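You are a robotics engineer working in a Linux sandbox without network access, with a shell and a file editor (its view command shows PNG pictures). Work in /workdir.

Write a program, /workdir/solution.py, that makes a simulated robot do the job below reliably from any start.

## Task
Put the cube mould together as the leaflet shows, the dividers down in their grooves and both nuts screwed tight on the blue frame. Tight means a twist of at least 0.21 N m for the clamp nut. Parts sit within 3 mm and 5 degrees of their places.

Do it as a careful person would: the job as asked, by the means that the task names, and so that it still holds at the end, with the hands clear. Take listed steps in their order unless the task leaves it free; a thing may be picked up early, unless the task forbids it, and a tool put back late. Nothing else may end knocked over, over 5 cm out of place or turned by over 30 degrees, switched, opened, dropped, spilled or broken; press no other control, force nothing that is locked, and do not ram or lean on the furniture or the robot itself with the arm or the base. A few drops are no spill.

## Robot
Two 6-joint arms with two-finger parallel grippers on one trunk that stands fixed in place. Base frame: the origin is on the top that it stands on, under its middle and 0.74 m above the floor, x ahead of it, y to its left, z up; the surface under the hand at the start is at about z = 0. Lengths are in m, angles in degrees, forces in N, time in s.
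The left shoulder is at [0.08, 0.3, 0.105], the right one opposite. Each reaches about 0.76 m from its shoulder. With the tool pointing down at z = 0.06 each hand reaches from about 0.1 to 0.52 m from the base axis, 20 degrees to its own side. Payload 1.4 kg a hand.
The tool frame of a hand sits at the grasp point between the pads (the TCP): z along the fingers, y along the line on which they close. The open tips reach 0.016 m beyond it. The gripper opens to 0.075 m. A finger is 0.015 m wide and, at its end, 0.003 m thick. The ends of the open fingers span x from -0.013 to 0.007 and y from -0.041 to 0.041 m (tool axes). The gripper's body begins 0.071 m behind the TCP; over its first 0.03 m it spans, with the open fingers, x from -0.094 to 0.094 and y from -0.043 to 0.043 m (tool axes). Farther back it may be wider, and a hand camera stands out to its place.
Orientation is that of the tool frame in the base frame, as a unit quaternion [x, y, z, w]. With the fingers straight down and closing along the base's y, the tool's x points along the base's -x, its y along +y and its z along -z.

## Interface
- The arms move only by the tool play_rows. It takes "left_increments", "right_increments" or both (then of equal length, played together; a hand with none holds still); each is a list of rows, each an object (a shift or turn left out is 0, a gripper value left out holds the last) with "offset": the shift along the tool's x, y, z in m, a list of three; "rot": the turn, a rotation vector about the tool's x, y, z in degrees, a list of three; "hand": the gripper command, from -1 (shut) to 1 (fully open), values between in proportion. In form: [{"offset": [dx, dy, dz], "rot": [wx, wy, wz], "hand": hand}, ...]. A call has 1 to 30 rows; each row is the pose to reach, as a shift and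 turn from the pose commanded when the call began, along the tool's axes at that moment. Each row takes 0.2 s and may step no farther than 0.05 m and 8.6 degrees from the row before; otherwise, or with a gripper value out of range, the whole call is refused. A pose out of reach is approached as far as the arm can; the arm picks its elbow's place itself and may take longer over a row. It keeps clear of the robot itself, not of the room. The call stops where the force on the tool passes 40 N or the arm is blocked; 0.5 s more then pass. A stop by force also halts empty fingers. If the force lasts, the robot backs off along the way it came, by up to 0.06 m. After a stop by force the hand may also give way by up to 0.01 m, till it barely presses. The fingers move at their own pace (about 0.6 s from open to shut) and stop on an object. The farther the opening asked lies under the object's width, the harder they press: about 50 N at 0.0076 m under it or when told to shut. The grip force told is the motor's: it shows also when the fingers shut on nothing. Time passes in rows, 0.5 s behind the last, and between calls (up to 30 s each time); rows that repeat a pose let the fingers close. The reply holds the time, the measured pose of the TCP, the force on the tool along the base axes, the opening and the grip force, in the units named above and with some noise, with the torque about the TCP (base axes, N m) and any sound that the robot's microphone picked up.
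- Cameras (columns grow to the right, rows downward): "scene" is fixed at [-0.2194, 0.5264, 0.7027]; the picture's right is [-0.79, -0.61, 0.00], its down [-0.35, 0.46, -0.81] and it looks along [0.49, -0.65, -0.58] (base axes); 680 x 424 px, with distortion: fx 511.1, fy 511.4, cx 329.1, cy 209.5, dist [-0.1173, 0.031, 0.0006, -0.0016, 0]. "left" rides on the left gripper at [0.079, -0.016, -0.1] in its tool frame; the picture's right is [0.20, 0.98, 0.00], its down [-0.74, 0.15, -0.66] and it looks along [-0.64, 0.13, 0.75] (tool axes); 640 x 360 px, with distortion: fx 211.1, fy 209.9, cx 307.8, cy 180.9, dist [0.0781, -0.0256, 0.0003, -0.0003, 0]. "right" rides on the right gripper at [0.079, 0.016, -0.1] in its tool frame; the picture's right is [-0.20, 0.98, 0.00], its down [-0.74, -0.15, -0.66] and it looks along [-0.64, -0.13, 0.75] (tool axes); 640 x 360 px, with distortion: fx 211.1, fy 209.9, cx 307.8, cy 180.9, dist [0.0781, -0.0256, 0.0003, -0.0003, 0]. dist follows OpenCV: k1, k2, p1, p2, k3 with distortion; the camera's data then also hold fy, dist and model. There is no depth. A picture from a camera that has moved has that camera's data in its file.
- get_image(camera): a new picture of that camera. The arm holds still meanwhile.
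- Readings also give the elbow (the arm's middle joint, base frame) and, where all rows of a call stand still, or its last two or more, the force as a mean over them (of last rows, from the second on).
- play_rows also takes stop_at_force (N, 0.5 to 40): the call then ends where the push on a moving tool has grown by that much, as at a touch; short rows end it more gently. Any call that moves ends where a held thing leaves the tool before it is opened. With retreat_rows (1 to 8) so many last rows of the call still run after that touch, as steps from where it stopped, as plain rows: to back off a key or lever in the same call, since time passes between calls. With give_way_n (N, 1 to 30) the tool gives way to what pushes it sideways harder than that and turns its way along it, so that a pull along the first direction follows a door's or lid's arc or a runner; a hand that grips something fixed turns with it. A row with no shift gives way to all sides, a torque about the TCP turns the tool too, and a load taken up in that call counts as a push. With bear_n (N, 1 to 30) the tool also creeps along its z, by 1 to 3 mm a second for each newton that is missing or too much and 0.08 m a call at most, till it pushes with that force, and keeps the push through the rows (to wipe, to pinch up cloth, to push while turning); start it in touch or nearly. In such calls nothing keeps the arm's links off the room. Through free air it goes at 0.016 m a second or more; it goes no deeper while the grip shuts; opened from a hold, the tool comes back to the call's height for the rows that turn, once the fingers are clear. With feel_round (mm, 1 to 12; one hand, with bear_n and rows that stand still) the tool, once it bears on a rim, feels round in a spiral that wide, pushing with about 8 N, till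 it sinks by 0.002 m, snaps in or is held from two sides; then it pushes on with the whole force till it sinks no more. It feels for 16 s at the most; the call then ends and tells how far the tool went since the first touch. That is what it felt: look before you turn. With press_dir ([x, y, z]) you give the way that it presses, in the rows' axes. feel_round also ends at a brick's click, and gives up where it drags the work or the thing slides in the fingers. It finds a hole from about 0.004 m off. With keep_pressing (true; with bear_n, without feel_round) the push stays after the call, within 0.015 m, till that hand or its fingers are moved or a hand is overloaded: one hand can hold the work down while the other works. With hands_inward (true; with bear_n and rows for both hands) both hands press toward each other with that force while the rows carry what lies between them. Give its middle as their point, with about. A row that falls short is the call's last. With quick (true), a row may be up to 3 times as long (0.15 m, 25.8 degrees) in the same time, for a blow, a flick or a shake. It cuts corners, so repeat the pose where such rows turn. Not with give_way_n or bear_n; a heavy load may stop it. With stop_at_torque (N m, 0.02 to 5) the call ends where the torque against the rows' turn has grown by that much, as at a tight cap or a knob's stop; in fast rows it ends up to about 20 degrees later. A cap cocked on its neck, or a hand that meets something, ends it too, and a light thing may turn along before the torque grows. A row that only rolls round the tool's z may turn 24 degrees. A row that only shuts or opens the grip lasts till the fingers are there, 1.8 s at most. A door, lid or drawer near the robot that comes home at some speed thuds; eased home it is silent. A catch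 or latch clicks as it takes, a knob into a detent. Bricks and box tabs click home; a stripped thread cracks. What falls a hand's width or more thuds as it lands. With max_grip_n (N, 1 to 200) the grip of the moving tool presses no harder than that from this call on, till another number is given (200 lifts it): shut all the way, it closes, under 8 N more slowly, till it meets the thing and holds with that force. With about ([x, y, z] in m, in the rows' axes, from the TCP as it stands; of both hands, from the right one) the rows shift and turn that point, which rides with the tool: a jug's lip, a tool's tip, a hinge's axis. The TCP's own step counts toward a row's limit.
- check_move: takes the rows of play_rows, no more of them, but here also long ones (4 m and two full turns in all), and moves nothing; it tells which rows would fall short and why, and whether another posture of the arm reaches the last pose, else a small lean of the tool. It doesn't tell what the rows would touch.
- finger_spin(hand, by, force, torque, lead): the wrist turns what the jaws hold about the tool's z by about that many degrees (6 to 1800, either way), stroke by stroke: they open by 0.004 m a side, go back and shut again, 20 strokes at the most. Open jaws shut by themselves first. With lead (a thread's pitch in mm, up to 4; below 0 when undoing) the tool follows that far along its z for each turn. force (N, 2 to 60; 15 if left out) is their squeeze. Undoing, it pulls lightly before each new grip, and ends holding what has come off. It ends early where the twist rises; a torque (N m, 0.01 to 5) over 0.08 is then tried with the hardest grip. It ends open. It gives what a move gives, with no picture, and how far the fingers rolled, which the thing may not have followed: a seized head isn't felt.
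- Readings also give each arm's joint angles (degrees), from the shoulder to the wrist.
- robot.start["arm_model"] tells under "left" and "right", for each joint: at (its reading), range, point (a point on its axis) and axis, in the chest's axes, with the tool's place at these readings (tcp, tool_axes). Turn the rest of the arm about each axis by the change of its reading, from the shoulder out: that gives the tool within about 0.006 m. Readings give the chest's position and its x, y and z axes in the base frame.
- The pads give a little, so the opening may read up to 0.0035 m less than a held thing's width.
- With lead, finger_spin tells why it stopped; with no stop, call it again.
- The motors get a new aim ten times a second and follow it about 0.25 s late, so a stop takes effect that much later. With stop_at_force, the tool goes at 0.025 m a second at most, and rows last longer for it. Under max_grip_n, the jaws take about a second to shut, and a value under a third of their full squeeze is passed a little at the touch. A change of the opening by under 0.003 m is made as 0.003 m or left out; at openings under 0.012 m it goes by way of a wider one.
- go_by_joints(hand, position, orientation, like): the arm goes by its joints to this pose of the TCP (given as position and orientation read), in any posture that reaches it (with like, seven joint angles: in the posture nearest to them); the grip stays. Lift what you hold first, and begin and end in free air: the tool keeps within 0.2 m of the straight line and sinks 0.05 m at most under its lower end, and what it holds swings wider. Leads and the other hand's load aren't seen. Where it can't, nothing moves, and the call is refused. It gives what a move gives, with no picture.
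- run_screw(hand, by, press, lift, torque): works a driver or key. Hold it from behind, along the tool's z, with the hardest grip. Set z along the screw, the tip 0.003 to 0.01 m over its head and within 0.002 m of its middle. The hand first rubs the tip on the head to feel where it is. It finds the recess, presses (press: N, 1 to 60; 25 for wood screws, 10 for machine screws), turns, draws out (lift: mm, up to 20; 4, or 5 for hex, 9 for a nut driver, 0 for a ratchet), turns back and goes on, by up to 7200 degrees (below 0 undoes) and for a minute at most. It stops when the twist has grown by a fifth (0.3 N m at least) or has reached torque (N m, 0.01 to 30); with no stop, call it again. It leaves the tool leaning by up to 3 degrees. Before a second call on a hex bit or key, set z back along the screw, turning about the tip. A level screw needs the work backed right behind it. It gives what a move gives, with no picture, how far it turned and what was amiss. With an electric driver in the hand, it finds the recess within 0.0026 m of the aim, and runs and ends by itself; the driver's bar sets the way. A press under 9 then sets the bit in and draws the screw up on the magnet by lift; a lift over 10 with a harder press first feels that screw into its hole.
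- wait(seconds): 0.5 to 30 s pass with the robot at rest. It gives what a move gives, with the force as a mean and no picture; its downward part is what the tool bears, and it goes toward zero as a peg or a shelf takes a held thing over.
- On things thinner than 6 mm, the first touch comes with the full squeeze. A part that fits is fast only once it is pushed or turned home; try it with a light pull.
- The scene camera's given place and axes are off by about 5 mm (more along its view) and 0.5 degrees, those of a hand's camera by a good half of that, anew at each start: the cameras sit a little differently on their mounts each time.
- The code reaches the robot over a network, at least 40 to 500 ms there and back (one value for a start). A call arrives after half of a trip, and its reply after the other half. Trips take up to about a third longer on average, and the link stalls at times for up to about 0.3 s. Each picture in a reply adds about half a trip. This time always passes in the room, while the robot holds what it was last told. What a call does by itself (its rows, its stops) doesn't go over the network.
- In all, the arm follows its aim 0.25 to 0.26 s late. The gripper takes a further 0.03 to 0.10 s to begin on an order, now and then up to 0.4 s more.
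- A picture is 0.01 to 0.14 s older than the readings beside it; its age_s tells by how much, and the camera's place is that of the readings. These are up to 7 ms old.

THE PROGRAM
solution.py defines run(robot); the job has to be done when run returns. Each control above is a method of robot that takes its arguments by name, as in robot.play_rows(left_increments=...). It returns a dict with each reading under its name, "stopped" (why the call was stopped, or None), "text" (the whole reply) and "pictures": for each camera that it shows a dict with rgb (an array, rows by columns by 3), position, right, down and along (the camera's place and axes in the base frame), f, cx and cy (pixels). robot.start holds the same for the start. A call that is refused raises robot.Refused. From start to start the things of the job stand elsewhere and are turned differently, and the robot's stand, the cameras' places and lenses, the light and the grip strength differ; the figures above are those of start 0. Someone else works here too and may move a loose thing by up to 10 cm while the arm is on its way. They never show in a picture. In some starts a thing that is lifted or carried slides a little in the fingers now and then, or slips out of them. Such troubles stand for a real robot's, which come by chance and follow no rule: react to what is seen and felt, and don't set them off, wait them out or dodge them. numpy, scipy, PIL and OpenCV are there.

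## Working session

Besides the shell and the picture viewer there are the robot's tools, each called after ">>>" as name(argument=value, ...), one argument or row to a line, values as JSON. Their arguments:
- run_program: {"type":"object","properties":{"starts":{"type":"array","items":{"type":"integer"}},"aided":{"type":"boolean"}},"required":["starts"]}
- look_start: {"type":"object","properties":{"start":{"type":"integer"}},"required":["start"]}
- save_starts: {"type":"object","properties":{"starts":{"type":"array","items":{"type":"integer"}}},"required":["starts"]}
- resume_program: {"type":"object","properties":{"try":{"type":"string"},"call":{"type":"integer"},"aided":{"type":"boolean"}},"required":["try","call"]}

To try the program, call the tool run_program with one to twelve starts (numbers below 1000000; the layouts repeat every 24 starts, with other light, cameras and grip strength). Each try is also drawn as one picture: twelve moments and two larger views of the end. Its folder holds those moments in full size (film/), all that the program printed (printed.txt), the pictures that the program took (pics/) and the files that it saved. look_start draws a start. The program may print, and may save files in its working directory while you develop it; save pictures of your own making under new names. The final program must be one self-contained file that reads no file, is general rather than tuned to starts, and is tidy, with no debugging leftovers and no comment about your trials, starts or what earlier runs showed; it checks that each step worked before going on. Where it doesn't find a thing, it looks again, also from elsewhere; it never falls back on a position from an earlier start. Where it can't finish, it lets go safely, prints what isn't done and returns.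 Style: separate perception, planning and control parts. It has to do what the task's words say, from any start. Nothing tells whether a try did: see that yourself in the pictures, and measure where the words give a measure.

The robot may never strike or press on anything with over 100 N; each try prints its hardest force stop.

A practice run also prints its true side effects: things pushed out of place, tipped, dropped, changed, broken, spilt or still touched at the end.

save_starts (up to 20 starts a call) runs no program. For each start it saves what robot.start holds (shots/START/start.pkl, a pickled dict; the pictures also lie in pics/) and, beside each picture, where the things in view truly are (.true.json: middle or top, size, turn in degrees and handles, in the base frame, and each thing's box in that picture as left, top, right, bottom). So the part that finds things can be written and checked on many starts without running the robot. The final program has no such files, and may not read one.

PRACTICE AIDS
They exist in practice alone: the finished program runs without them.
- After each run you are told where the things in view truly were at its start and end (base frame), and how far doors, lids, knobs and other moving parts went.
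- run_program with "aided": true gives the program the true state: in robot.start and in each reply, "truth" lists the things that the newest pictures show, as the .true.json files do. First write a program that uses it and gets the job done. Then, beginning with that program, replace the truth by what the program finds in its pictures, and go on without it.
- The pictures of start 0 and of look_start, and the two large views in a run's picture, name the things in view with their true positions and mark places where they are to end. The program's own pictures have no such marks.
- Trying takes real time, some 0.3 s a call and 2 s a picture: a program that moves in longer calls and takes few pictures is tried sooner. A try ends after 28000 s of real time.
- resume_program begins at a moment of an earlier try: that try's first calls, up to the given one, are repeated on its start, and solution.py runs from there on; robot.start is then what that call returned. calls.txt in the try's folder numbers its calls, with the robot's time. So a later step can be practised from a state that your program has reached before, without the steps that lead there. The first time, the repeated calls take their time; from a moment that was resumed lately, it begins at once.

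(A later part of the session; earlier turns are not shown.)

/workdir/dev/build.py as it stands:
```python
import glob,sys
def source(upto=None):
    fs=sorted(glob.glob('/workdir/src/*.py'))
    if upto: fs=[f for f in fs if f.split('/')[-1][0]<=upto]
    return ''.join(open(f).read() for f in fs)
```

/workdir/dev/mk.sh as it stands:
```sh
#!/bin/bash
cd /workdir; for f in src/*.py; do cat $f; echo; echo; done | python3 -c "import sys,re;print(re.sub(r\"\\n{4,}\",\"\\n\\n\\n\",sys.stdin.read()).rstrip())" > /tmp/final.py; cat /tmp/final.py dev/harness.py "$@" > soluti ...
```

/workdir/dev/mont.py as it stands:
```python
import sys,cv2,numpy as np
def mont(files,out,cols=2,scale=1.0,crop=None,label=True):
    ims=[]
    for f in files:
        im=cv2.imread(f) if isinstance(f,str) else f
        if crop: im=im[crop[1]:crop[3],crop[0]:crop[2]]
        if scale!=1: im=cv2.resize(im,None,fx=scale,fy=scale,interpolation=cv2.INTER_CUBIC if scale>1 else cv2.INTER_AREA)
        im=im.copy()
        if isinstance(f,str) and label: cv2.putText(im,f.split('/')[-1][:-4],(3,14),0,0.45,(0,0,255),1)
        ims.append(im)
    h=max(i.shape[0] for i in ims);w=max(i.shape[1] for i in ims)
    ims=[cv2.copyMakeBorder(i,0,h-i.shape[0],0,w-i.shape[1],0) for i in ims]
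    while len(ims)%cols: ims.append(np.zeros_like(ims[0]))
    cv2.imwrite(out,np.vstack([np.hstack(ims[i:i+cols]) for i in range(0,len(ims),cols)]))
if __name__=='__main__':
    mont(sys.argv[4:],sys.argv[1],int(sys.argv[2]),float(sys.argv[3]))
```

```bash
cd /workdir && sed -n 1,300p src/g_job.py
```

```text
# ======================================================================================
# Control: keeping track of the things
# ======================================================================================

class Scout:
    """Moves the cameras so as to find the things, to keep their poses known and to calibrate the arms."""

    def __init__(self, robot):
        self.robot, self.world, self.random = robot, World(), np.random.default_rng(1)
        world = self.world
        self.arms = {side: Arm(robot, world, side) for side in SIDES}
        self.leaflet, self.base, _, self.holder, *_ = map(world.add, (LEAFLET, BASE, FRAME, HOLDER, WALL, WALL, NUT, NUT))
        for x in SLOTS:
            world.put(world.add(DIVIDER), self.holder, flat_pose(x, 0, 0, SLOT_FLOOR), spread((0.5, 1.5, 0.2), (0.3, 1.5, 1)))
        self.examined, self.table = set(), None

    @property
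    def missing(self):
        return [thing for thing in self.world.listed if thing.lost]

    def park(self, side):
        arm = self.arms[side]
        if travel_length(arm.joints, parked(side)) > 0.03:
            arm.travel([parked(side)] + [folded(side, parked(side)[0] * share) for share in (0.8, 1.2, 0.6)],
                       None if arm.load else FULL_GAP)

    def visit(self, side, postures, opening=None):
        """Takes one arm to one of the postures, with the other one out of the way."""
        self.park(other_side(side))
        self.arms[side].travel(postures, opening)
        return self.arms[side]

    def view_of(self, points, sides, distances):
        """A picture of some points from the first arm that can take one, or None."""
        for side, farther in itertools.product(sides, (0.0, 0.12)):
            self.park(other_side(side))
            postures = viewpoints(self.world, side, points, np.add(distances, farther), self.random)
            try:
                return self.visit(side, postures).look()
            except NoRoute:
                continue
        return None

    def outline(self, thing):
        return apply(self.world.pose(thing), some(thing.shape.edges[:, :3], 30))

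    def survey(self):
        """Finds all things and calibrates both arms."""
        world = self.world
        world.floor = STUD_TOP
        spot(world, world.view("scene", self.robot.start["pictures"]["scene"]), self.leaflet)
        for side, arm in self.arms.items():
            arm.rise(0.03)
            arm.follow([folded(side, arm.joints[0])])
        self.search([self.leaflet, self.base])
        if self.base.lost:
            raise Failure("the mould base is not to be seen")
        world.floor = WALL_TOP
        for side in SIDES:
            self.calibrate(side)
        self.search(self.missing)
        self.examine()
        self.table = Solids([prism([(0, 0), *np.vstack([self.outline(thing) for thing in world.things])[:, :2]], -1, 1)])

    def calibrate(self, side):
        """Looks at the base from unlike postures, which shows how the arm's joints and camera really sit."""
        world, visited = self.world, []
        self.park(other_side(side))
        for count in range(4):
            postures = []
            for distances in ((0.16, 0.3), (0.25, 0.38), (0.35, 0.55))[count == 0:]:
                postures = postures or list(itertools.islice(
                    viewpoints(world, side, self.outline(self.base), distances, self.random), 12))
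            if visited:
                postures.sort(key=lambda joints: -min(np.abs(joints - seen) @ (1, 1, 1, 1, 2, 1) for seen in visited))
            view = self.visit(side, postures).look()
            visited.append(view.joints)
            self.check_base(view, widest=35 if count < 2 else 12)
            world.observe_fingers(view)
            if count >= 2:
                self.take_stock(view)

    def check_base(self, view, others=(), widest=12):
        """Fits the base with what is on it, and other things, to a picture. Finds the base anew if it has been moved."""
        world, before, was = self.world, self.world.snapshot(), self.world.pose(self.base)
        matches = world.observe(view, [*others, *world.family(self.base)], widest)
        if refuted(matches[len(others):]):
            world.restore(before)
            if not spot(world, view, self.base, was):
                self.search([self.base])
            if others:
                raise Trouble("the mould base is not where it was")
        return matches[:len(others)]

    def take_stock(self, view):
        """Looks for the missing things in a picture, and takes a good look at those that it shows well."""
        world = self.world
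        for thing in self.missing:
            spot(world, view, thing)
        for thing in world.things if view.camera in SIDES else []:
            if thing.parent is None and thing is not self.base and thing not in self.examined and well_seen(world, view, thing):
                before = world.snapshot()
                if spot(world, view, thing, world.pose(thing)):
                    self.examined.add(thing)
                else:
                    world.restore(before)

    def examine(self):
        """Takes a near look at each thing that has only been seen from afar."""
        world = self.world
        for _ in range(16):
            things = [thing for thing in world.things if thing.parent is None and thing not in self.examined | {self.base}]
            if not things:
                break
            thing = min(things, key=lambda thing: world.pose(thing)[1, 3])
            side = nearest_side(world.pose(thing)[:3, 3])
            view = self.view_of(self.outline(thing), (side, other_side(side)), (0.17, 0.3))
            self.examined.add(thing)
            if view:
                before = world.snapshot()
                if spot(world, view, thing, world.pose(thing)):
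                    self.take_stock(view)
                elif thing is self.leaflet:
                    world.restore(before)
                else:
                    self.examined.remove(thing)
                    self.search([thing])
        world.floor = 0.0

    def search(self, wanted):
        """Looks for lost things from the scene camera and then patch by patch from the hands, near ones first."""
        world, floor = self.world, self.world.floor
        if not wanted:
            return
        self.examined -= set(wanted)
        for arm in self.arms.values():
            arm.rise(np.clip(WALL_TOP + 0.02 + TIP - arm.tool[2, 3], 0, None))
        world.floor = max(floor, WALL_TOP)
        for side in SIDES:
            self.park(side)
        views = [world.view("scene", self.robot.get_image(camera="scene")["pictures"]["scene"])]
        self.take_stock(views[0])
        for swing, side in itertools.product((0, -35, 35), SIDES):
            if self.leaflet in wanted and self.leaflet.lost:
                views.append(self.visit(side, [folded(side, swing * DEG, 20 * DEG)]).look())
                self.take_stock(views[-1])
        for _ in range(2):
            patches = PATCHES
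            while True:
                sought = [thing for thing in wanted if thing.lost and thing is not self.leaflet]
                for view in views if sought else []:
                    patches = patches[~Overview(world, view).shows(patches)]
                if not sought or not len(patches):
                    break
                last = sought[0].local[:2, 3] if sought[0].local[:2, 3].any() else (0.3, 0.0)
                index = np.linalg.norm(patches.mean(1) - last, axis=1).argmin()
                points, patches = np.c_[patches[index], np.zeros(patches.shape[1])], np.delete(patches, index, axis=0)
                views = [view for view in [self.view_of(points, [nearest_side(points.mean(0))], (0.24, 0.36))] if view]
                for view in views:
                    self.take_stock(view)
        world.floor = floor


# ======================================================================================
# Control: the job
# ======================================================================================

IN_HAND = spread((3, 0.2, 3), (0.3, 5, 0.3))
SETTLED = spread((0.4, 0.4, 0.25), (0.3, 0.2, 0.3))
UNSETTLED = spread((0.5, 0.5, 3), (1.5, 1.5, 0.4))
STROKE_STEP = 4 * DEG
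TIGHT = 0.21


class Place:
    """Where on the base a part belongs, and how far above that its feet first meet their guides."""

    def __init__(self, shape, local, guided, feet, sway):
        self.shape, self.local, self.guided, self.feet, self.sway = shape, local, guided, np.array(feet), sway
        self.approach = guided + (0.018 if shape is DIVIDER else 0.014)
        self.thing = None


def mould_places():
    """The places in the order of the leaflet's steps."""
    def ends(x, y=0):
        return (x, y, 0), (-x, -y, 0)
    return [[Place(WALL, flat_pose(0, y, yaw, PLATE), PIN_TOP - PLATE, ends(PIN_X), (1.5, 1.5, 0.5))
             for y, yaw in ((PIN_Y, 0), (-PIN_Y, np.pi))],
            [Place(DIVIDER, flat_pose(x, 0, 0, PLATE), WALL_HEIGHT, ends(0, DIVIDER_WIDTH / 2), (2, 0, 0.7)) for x in GROOVES],
            [Place(FRAME, flat_pose(0, 0, 0, WALL_TOP), STUD_TOP - WALL_TOP, ends(STUD_X), (1.5, 1.5, 0.5))],
            [Place(NUT, flat_pose(x, 0, 0, THREAD_START), STUD_TOP - THREAD_START, ends(0), (1.5, 1.5, 3))
             for x in (-STUD_X, STUD_X)]]


class Job(Scout):
    """Puts the mould together."""

    def __init__(self, robot):
        super().__init__(robot)
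        self.steps, self.twists = mould_places(), {}

    def work(self):
        self.survey()
        for places in self.steps:
            for _ in places:
                self.persist(lambda: self.mount_one(places), 8)
        self.clamp([place.thing for place in self.steps[-1]])

    def persist(self, action, tries):
        """Repeats an action until it reports success, and clears up after each trouble."""
        reason = "it did not get done"
        for _ in range(tries):
            try:
                self.recover()
                if action():
                    return
            except Trouble as trouble:
                reason = str(trouble)
                print(f"Trouble: {reason}")
                self.back_off()
        raise Failure(reason)

    def back_off(self):
        """Takes the hands up from their work, and notes a thing that is no longer in a hand."""
        for arm in self.arms.values():
            thing = arm.load
            if thing and arm.gap < HANDLING[thing.shape].width - 4 * MM:
                thing.parent, thing.local, thing.lost = None, self.world.pose(thing), True
            with contextlib.suppress(Trouble):
                if not arm.load and arm.gap < HANDLING[NUT].release:
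                    arm.grip(arm.gap + 0.012)
                if arm.tool[2, 3] < 0.13:
                    arm.rise(0.05)

    def recover(self):
        """Finds what has been lost since the survey."""
        if self.missing:
            self.search(self.missing)
            self.examine()
        if self.base.lost:
            raise Failure("the mould base is not to be seen")

    def mount_one(self, places):
        """Does one transfer toward filling these places. Tells whether it filled one."""
        mounted = [place.thing for place in places]
        things = [thing for thing in self.world.things if thing.shape is places[0].shape and thing not in mounted]
        things = [thing for thing in things if thing.parent in SIDES] or things
        if not things:
            raise Failure(f"a {places[0].shape.name} is not to be seen")
        transfer, place = plan_next(self.world, things, self.base, [place for place in places if not place.thing], self.table)
        if transfer is None:
            raise Trouble(f"no way was found to bring a {places[0].shape.name} to its place")
        arm = self.arms[transfer.grasp.side]
        if not arm.load:
            self.take_up(arm, transfer)
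        if place is None:
            self.set_down(arm, transfer.goal.local @ transfer.goal_turn)
        else:
            self.put_in(arm, place, transfer.goal_turn)
        return place is not None

    def take_up(self, arm, transfer):
        world, thing, handling = self.world, transfer.thing, HANDLING[transfer.thing.shape]

        def grasp():
            return world.pose(thing) @ transfer.start_turn @ transfer.grasp.tool
        planned, root = grasp(), thing.root
        self.visit(arm.side, [world.joints_for(arm.side, raised(planned, LIFT))], handling.opening)
        view, was = arm.look(), world.pose(root)
        if root is self.base:
            world.loosen(thing, spread(1, 2))
            if refuted(self.check_base(view, [thing])):
                thing.parent, thing.local, thing.lost = None, world.pose(thing), True
        elif spot(world, view, root, was):
            equal_turns = HANDLING[root.shape].turns if root in HANDLING.keys() | {thing} else [np.eye(4)]
            transfer.start_turn = min((variant @ transfer.start_turn for variant in equal_turns), key=lambda variant: separation(
                world.pose(thing) @ variant @ transfer.grasp.tool, planned)[1])
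        shift, angle = separation(grasp(), planned)
        if root.lost or thing.lost or shift > 0.008 or angle > 5 * DEG + handling.turns[0][0, 0] * (thing.shape is NUT) * 6 * DEG:
            raise Trouble(f"the {root.shape.name} is not where it was")
        arm.settle([raised(grasp(), LIFT - 0.006)], 2 * MM, 1)
        arm.settle([grasp()], 1.5 * MM, 2)
        arm.grip(0)
        if abs(arm.gap - handling.width) > 2.5 * MM:
            arm.grip(handling.opening)
            raise Trouble(f"the {thing.shape.name} was not gripped")
        miss = inverse(grasp()) @ arm.tool
        sliding = np.r_[miss[:3, 3], turn_of(miss)] * (1, 0, 1, 0, 1, 0)
        world.put(thing, arm.side, inverse(transfer.grasp.tool @ nudge(sliding)), spread((1, 0.3, 1), (0.4, 1, 0.4)))
        arm.sag = np.zeros(6)
        lifted = raised(arm.tool, LIFT)
        arm.trace([lifted])
        arm.allow_for_miss(lifted)

    def check_load(self, arm, sigma):
        """Looks how the thing lies in the hand, and where the base is."""
        self.world.loosen(arm.load, sigma)
        match, = self.check_base(arm.look(), [arm.load], 22)
        if refuted([match]):
```

```bash
cd /workdir && sed -n 300,540p src/g_job.py; cat dev/S.py
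```

```text
        if refuted([match]):
            raise Trouble(f"the {arm.load.shape.name} does not lie in the hand as it did")

    def set_down(self, arm, frame):
        """Sets the thing in the hand down on the table."""
        world, thing = self.world, arm.load
        self.visit(arm.side, [world.joints_for(arm.side, arm.tool_for(raised(frame, LIFT)))])
        self.check_load(arm, IN_HAND)
        arm.settle([arm.tool_for(raised(frame, 0.012))], 2 * MM, 2)
        self.press_down(arm, frame)
        self.let_go(arm, None, flat_pose(*world.pose(thing)[:2, 3], yaw_of(world.pose(thing))), resting(2, 2))
        if not spot(world, arm.look(), thing, world.pose(thing)):
            raise Trouble(f"the {thing.shape.name} did not stay where it was set down")

    def press_down(self, arm, frame):
        """Lowers the thing in the hand until it rests at this pose, with a light push."""
        arm.trace([arm.tool_for(raised(frame, -0.0045 - max(arm.sag[2], 0)))], 0.004)

    def let_go(self, arm, parent, local, sigma):
        thing = arm.load
        arm.relax()
        arm.grip(HANDLING[thing.shape].release)
        self.world.put(thing, parent, local, sigma)
        arm.rise(LIFT)

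    def put_in(self, arm, place, variant):
        """Brings the thing in the hand to its place on the base, lets go and checks that it sits there."""
        world, thing = self.world, arm.load

        def local():
            return (self.groove_pose(place) if thing.shape is DIVIDER else place.local) @ variant

        def goal(height=0.0):
            return raised(world.pose(self.base) @ local(), height)
        self.visit(arm.side, [world.joints_for(arm.side, arm.tool_for(goal(place.approach)))])
        self.check_load(arm, IN_HAND)
        lead_in = self.lead_into_grooves if thing.shape is DIVIDER else self.lead_over_pegs
        for attempt in range(4):
            if lead_in(arm, place, goal, attempt) and self.push_home(arm, place, goal):
                break
            arm.settle([arm.tool_for(goal(place.approach))], 2 * MM, 1, 0.005)
            self.check_load(arm, IN_HAND)
        else:
            raise Trouble(f"the {thing.shape.name} does not go into its place")
        self.let_go(arm, self.base, local(), UNSETTLED)
        world.loosen(self.base, resting(0.3, 0.2) * SIDEWAYS)
        view, before = arm.look(), world.snapshot()
        matches = self.check_base(view, [thing])
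        miss = world.value(thing)
        if refuted(matches) or abs(miss[2]) > 2 * MM or np.linalg.norm(miss[3:5]) > 3 * DEG:
            raise Trouble(f"the {thing.shape.name} does not sit in its place")
        world.restore(before)
        world.put(thing, self.base, thing.local, SETTLED)
        self.check_base(view)
        place.thing = thing

    def groove_pose(self, place):
        """The pose of a divider between the grooves as the walls really stand."""
        walls = [self.world.local_pose(wall.thing) for wall in self.steps[0]]
        left, right = (apply(wall, (place.local[0, 3] * np.sign(wall[0, 0]), -GROOVE_DEPTH, WALL_HEIGHT)) for wall in walls)
        return flat_pose(*(left + right)[:2] / 2, np.arctan2(right[0] - left[0], left[1] - right[1]), PLATE)

    def depths(self, arm, feet, level):
        """How far these points of the thing in the hand are below a level."""
        return level - apply(self.world.pose(arm.load), feet)[:, 2]

    def work_in(self, arm, entry, feet, level, sway, sizes=(0, 1, 1.3, 1.6, 2, 2.4)):
        """Bears lightly toward the entry pose and sways wider and wider, until the feet are below the level."""
        phases = np.arange(1, 17) * np.pi / 4
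        for count, size in enumerate(sizes):
            sways = np.c_[np.sin(phases), np.cos(phases) * (-1) ** count, np.sin(1.5 * phases)] * sway * (MM, MM, DEG) * size
            frames = [displaced(entry, np.r_[turn(Z * yaw_of(entry)) @ (x, y, 0), 0, 0, yaw]) for x, y, yaw in sways if size]
            arm.trace([arm.tool_for(frame) for frame in frames + [entry]], 0.004 if size else 0.002)
            if self.depths(arm, feet, level).min() > 0:
                return True
            arm.allow_for_miss(arm.tool_for(entry), 0.6 * SIDEWAYS)
        return False

    def lead_over_pegs(self, arm, place, goal, attempt):
        """Gets the holes of a wall, the frame or a nut over their pins or studs."""
        arm.settle([arm.tool_for(goal(place.guided + 0.005))])
        self.check_load(arm, IN_HAND / 3)
        arm.settle([arm.tool_for(goal(place.guided + 0.004))], 1.2 * MM, 2)
        return self.work_in(arm, goal(place.guided - 0.008), place.feet, goal(place.guided - 0.0025)[2, 3], place.sway,
                            (0, 1, 1.3, 1.6, 2, 2.4)[attempt > 0:])

    def lead_into_grooves(self, arm, place, goal, attempt):
        """Gets one lower corner of a divider into its groove, and then the other."""
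        def tilted(sign, outward, height, tilt):
            return goal() @ nudge(np.r_[0, sign * outward, WALL_HEIGHT + height, -sign * tilt * DEG, 0, 0], sign * place.feet[0])

        def cost(sign):
            tools = [arm.tool_for(tilted(sign, 0, height, 12)) for height in (0.008, -0.008)]
            reach = reach_cost(self.world, arm.side, tools)
            return reach + (crowding_cost(Space(self.world, arm.side, arm.gap, [arm.load]), tools) if reach < np.inf else 0)
        signs = sorted((1, -1), key=cost)
        sign = signs[attempt % 2 if cost(signs[1]) < np.inf else 0]
        arm.settle([arm.tool_for(tilted(sign, -0.0015, 0.005, 12))])
        self.check_load(arm, IN_HAND / 3)
        arm.settle([arm.tool_for(tilted(sign, -0.0015, 0.004, 12))], 1.2 * MM, 2)
        if not self.work_in(arm, tilted(sign, -0.0015, -0.007, 12), [sign * place.feet[0]], WALL_TOP - 0.002, (2, 0, 0)):
            return False
        arm.trace([arm.tool_for(tilted(sign, 0.0005, -0.008, 11)), arm.tool_for(tilted(sign, 0.001, -0.009, 6))], 0.003)
        if not self.work_in(arm, tilted(sign, 0.001, -0.0125, 4), place.feet, WALL_TOP - 0.002, place.sway):
            return False
        arm.trace([arm.tool_for(goal(WALL_HEIGHT - 0.018))], 0.003)
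        return True

    def push_home(self, arm, place, goal):
        """Makes sure that the thing in the hand is in its guides, and lowers it all the way."""
        self.check_load(arm, IN_HAND * (0.2, 1, 0.5, 1, 1, 1))
        if self.depths(arm, place.feet, goal(place.guided)[2, 3]).min() < 1.5 * MM:
            return False
        self.press_down(arm, goal())
        level = goal(0.0018)[2, 3]
        return (self.depths(arm, place.feet, level).min() > 0
                or self.work_in(arm, goal(-0.007 - max(arm.sag[2], 0)), place.feet, level, place.sway, (0.7, 1, 1.5)))

    def clamp(self, nuts):
        """Screws the nuts down. Neither is tightened before both are near the frame, or it would tip the frame."""
        for nut, gap in zip(nuts, (0.6 * MM, 0.1 * MM)):
            self.persist(lambda: self.run_down(nut, gap), 4)
        for nut in nuts * 2:
            self.persist(lambda: self.tighten(nut), 4)

    def seat_of(self, nut):
        return self.world.pose(self.base) @ flat_pose(nut.local[0, 3], 0, 0, FRAME_TOP)

    def reach_for(self, nut):
        """Brings an open hand round a nut on its stud. Returns the arm and the tool poses of its stroke."""
        world = self.world
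        side, stroke = plan_strokes(world, nut, self.seat_of(nut), STROKE_STEP)
        if side is None:
            raise Trouble("no way was found to turn a nut")
        arm = self.arms[side]
        if np.linalg.norm(arm.tool[:3, 3] - self.seat_of(nut)[:3, 3]) > 0.032:
            entry = stroke[stroke_entry(world, side, self.seat_of(nut), stroke)]
            self.leave_nuts()
            self.visit(side, [world.joints_for(side, raised(self.seat_of(nut) @ entry, 0.03))], HANDLING[NUT].release)
            if refuted(self.check_base(arm.look(), [nut])):
                raise Trouble("a nut is not on its stud")
            arm.settle([raised(self.seat_of(nut) @ entry, 0.026)], 2 * MM, 1)
            arm.settle([self.seat_of(nut) @ entry], 1.5 * MM, 2)
        return arm, stroke

    def leave_nuts(self):
        for arm in self.arms.values():
            if arm.tool[2, 3] < FRAME_TOP + 0.035:
                arm.rise(0.03)

    def regrip(self, arm, nut, stroke):
        """Turns the open hand back to the start of its stroke and grips the nut. Returns the stroke's true poses."""
        tools = [self.seat_of(nut) @ tool for tool in stroke]
        here = np.argmin([separation(tool, arm.tool)[1] for tool in tools])
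        arm.settle(tools[here:0:-1] + tools[:1], 1.8 * MM, 2, ROW_SHIFT)
        arm.grip(0)
        if abs(arm.gap - HANDLING[NUT].width) > 2.5 * MM:
            raise Trouble("a nut was not gripped")
        return tools

    def run_down(self, nut, gap):
        """Turns a nut until it is this far above the frame. Tells whether a look bears that out."""
        world = self.world
        arm, stroke = self.reach_for(nut)
        for count in itertools.count():
            steps = min(int((nut.local[2, 3] - FRAME_TOP - gap) / THREAD_PITCH * 2 * np.pi / STROKE_STEP), len(stroke) - 1)
            if steps < 5:
                break
            arm.trace(self.regrip(arm, nut, stroke)[:steps + 1], ROW_SHIFT)
            nut.local = raised(nut.local, -steps * STROKE_STEP * THREAD_PITCH / (2 * np.pi))
            arm.grip(HANDLING[NUT].release)
            if count % 3 == 0:
                self.check_base(arm.look(), [nut])
        before = world.snapshot()
        world.loosen(nut, spread((0, 0, 3), 0))
        self.check_base(arm.look(), [nut])
        height = world.local_pose(nut)[2, 3]
        world.restore(before)
        if height > nut.local[2, 3] + 2 * MM:
            nut.local = raised(nut.local, height - nut.local[2, 3] - MM)
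            return False
        return True

    def tighten(self, nut):
        """Turns a nut on until the fingers slip on it. Tells whether the twist was well beyond tight."""
        arm, stroke = self.reach_for(nut)
        resisted = nut in self.twists
        for _ in range(int(3 * np.pi / STROKE_STEP / len(stroke)) + 1):
            tools, twists = self.regrip(arm, nut, stroke), []
            index = 0
            while index < len(tools) - 1 and len(twists) < 16:
                ahead = tools[index + 1:index + (2 if resisted else 9)]
                arm.trace(ahead, ROW_SHIFT)
                index += len(ahead)
                resisted = resisted or arm.moment[2] > 0.16
                twists += [arm.moment[2]] * bool(resisted)
            arm.play(line(arm.aim, displaced(arm.measured, arm.sag), 0.006))
            arm.grip(HANDLING[NUT].release)
            if len(twists) > 1 and sorted(twists)[-2] > TIGHT + 0.09:
                self.twists[nut] = sorted(twists)[-2]
                return True
        return False

    def finish(self):
        """Puts down what is in a hand, takes the hands clear and says what is not done."""
        for arm in self.arms.values():
            with contextlib.suppress(Trouble):
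                if arm.load:
                    self.unload(arm)
        self.leave_nuts()
        for side in SIDES:
            with contextlib.suppress(Trouble):
                self.park(side)
        undone = [f"a {place.shape.name} is not in its place" for places in self.steps for place in places if not place.thing]
        undone += ["a nut is not tight" for place in self.steps[-1] if place.thing and place.thing not in self.twists]
        print("Not done: " + "; ".join(undone) if undone else "The mould is assembled.")

    def unload(self, arm):
        planner = Planner(self.world, arm.load)
        transfers = (planner.direct([planner.station(None, frame)]) for frame in planner.free_spots(self.table))
        transfer = next((transfer for transfer in transfers if transfer), None)
        if transfer:
            self.set_down(arm, transfer.goal.local @ transfer.goal_turn)


def run(robot):
    job = Job(robot)
    try:
        job.work()
    except (Failure, Trouble, robot.Refused) as reason:
        print(f"Giving up: {reason}")
    job.finish()
import sys,pickle,time,json,glob,os
sys.path.insert(0,'/workdir/dev')
from build import source
open('/tmp/S_src.py','w').write(source())
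exec(compile(source(),'/tmp/S_src.py','exec'))
from mont import mont
np.set_printoptions(precision=4,suppress=True,linewidth=170)
def pics(run,tag=None,side=None):
    return [e for e in pickle.load(open(f'/workdir/runs/{run}/log.pkl','rb')) if e[0]=='pic' and (tag is None or e[2]==tag) and (side is None or e[1]==side)]
def lab(im,t):
    im=im.copy();cv2.putText(im,str(t),(3,14),0,0.5,(0,0,255),1);return im
def draw(view,matches,k=2,crop=None,w=None):
    im=(np.clip(view.colours*(190,158,108)/255,0,1)**0.8*255).astype(np.uint8)[:,:,::-1]
    im=cv2.resize(im,None,fx=k,fy=k,interpolation=cv2.INTER_CUBIC);allp=[]
    for m in matches:
        if not len(m.edges): continue
        px=m.found-m.normals*np.where(np.isfinite(m.misses),m.misses,0)[:,None]
        for p,ok in zip(px,m.agreeing):
            if np.abs(p).max()<2000: cv2.circle(im,(int(((p[0]+.5)*k-.5)*16),int(((p[1]+.5)*k-.5)*16)),10,(0,255,0) if ok else (0,0,255),-1,cv2.LINE_AA,4)
        allp.append(px)
    if crop is not None:
        if len(crop)==2:
            c=np.median(allp[0],0) if allp else view.size/2
            x0=int(np.clip(c[0]-crop[0]/2,0,view.size[0]-crop[0]));y0=int(np.clip(c[1]-crop[1]/2,0,view.size[1]-crop[1]));crop=(x0,y0,x0+crop[0],y0+crop[1])
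        im=im[int(crop[1]*k):int(crop[3]*k),int(crop[0]*k):int(crop[2]*k)]
    return im
KINDS={'mould base':'BASE','grooved wall':'WALL','mould divider':'DIVIDER','filling frame':'FRAME','clamp nut':'NUT','divider holder':'HOLDER','leaflet':'LEAFLET'}
def truth_things(w,truth,sig=(1,0.5)):
    out={}
    for t in truth:
        sh=globals().get(KINDS[t['name']])
        if sh is None: continue
        th=w.put(w.add(sh),None,flat_pose(t['centre'][0],t['centre'][1],t['yaw']*DEG,t['foot_top_z'][0]),resting(*sig))
        out.setdefault(sh.name,[]).append(th)
    return out
def truth_all(i):
    out=[]
    for f in sorted(glob.glob(f'/workdir/shots/{i}/pics/*.true.json')):
        for t in json.load(open(f))['things']:
            if not any(u['name']==t['name'] and np.allclose(u['centre'],t['centre'],atol=2e-3) for u in out): out.append(t)
    return out
def layout(i):
    d=pickle.load(open(f'/workdir/shots/{i}/start.pkl','rb'));T=truth_all(i)
    w=World()
    for side in SIDES:
        w.joints[side]=parked(side);w.gaps[side]=0.075
    th=truth_things(w,[t for t in T if t['name']!='mould divider'])
    th['divider']=[w.put(w.add(DIVIDER),th['holder'][0],flat_pose(x,0,0,SLOT_FLOOR),resting(.5,.5)) for x in SLOTS]
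    return w,th,d
def tape(run):
    return pickle.load(open(glob.glob(f'/workdir/runs/{int(run):03d}_*/tape.pkl')[0],'rb'))
def tim(L,n): return np.ascontiguousarray(list(L[n][2]['pictures'].values())[0]['rgb'][:,:,::-1])
def tape2(start,run='*'):
    return pickle.load(open(sorted(glob.glob(f'/workdir/runs/{run}_start{start}/tape.pkl'))[-1],'rb'))
def truth_of(L):
    T=[]
    for e in L:
        if isinstance(e[2],dict):
            for t in e[2].get('truth') or []:
                if not any(u['name']==t['name'] and np.allclose(u['centre'],t['centre'],atol=2e-3) for u in T): T.append(t)
    return T
class Fake: pass
def replay(s,run='*'):
    """yields (world, things, view) for each picture of a calibration tape, with true things"""
    L=tape2(s,run);R=Fake();R.start=L[0][2];w=World();arms={d:Arm(R,w,d) for d in SIDES}
    T=truth_of(L)
    if not any(t['name']=='leaflet' for t in T): T+=[t for t in truth_all(s%24) if t['name']=='leaflet']
    th=truth_things(w,[t for t in T if t['name']!='mould divider'])
    th['divider']=[w.put(w.add(DIVIDER),th['holder'][0],flat_pose(x,0,0,SLOT_FLOOR),resting(.5,.5)) for x in SLOTS]
    v=w.view('scene',R.start['pictures']['scene']);yield w,th,v,0
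    k={d:0 for d in SIDES}
    for n,(name,kw,rep) in enumerate(L):
        if name=='play_rows':
            for a in arms.values(): a.note(rep)
        elif name=='get_image':
            c=kw['camera'];v=w.view(c,rep['pictures'][c])
            if c in SIDES:
                arms[c].skew=v.joints-arm_joints(c,arms[c].measured)
                v.m=w.observe(v,th['base'],35 if k[c]<2 else 12);w.observe_fingers(v);k[c]+=1
            yield w,th,v,n
```

```bash
cd /workdir && dev/mk.sh && export OMP_NUM_THREADS=1 && (timeout 560 python3 dev/mock.py 0 1 2 3 4 5 6 8 9 10 11 12 > /tmp/m1.txt 2>&1 & timeout 560 python3 dev/mock.py 13 14 15 16 17 18 19 20 21 22 23 > /tmp/m2.txt 2>&1; wait); cat /tmp/m1.txt /tmp/m2.txt | cut -c1-220
```

```text
0: [484] The mould is assembled.
   rows 3841 [484] cpu 16
1: [488] The mould is assembled.
   rows 3820 [488] cpu 14
2: [497] The mould is assembled.
   rows 3886 [497] cpu 26
3: [511] The mould is assembled.
   rows 3947 [511] cpu 16
4: [483] The mould is assembled.
   rows 3963 [483] cpu 19
5: [488] The mould is assembled.
   rows 3821 [488] cpu 16
6: [476] The mould is assembled.
   rows 3754 [476] cpu 17
8: [471] The mould is assembled.
   rows 3761 [471] cpu 16
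9: [480] The mould is assembled.
   rows 3934 [480] cpu 14
10: [482] The mould is assembled.
   rows 3873 [482] cpu 17
11: [485] The mould is assembled.
   rows 3984 [485] cpu 21
12: [486] The mould is assembled.
   rows 3802 [486] cpu 12
13: [474] The mould is assembled.
   rows 3745 [474] cpu 24
14: [500] The mould is assembled.
   rows 4034 [500] cpu 19
15: [486] The mould is assembled.
   rows 3987 [486] cpu 16
16: [481] The mould is assembled.
   rows 3946 [481] cpu 15
17: [481] The mould is assembled.
   rows 3918 [481] cpu 17
18: [482] The mould is assembled.
   rows 3905 [482] cpu 17
19: [504] The mould is assembled.
   rows 3934 [504] cpu 16
20: [477] The mould is assembled.
   rows 3852 [477] cpu 14
21: [497] The mould is assembled.
   rows 3892 [497] cpu 17
22: [473] The mould is assembled.
   rows 3707 [473] cpu 14
23: [493] The mould is assembled.
   rows 3880 [493] cpu 20
```

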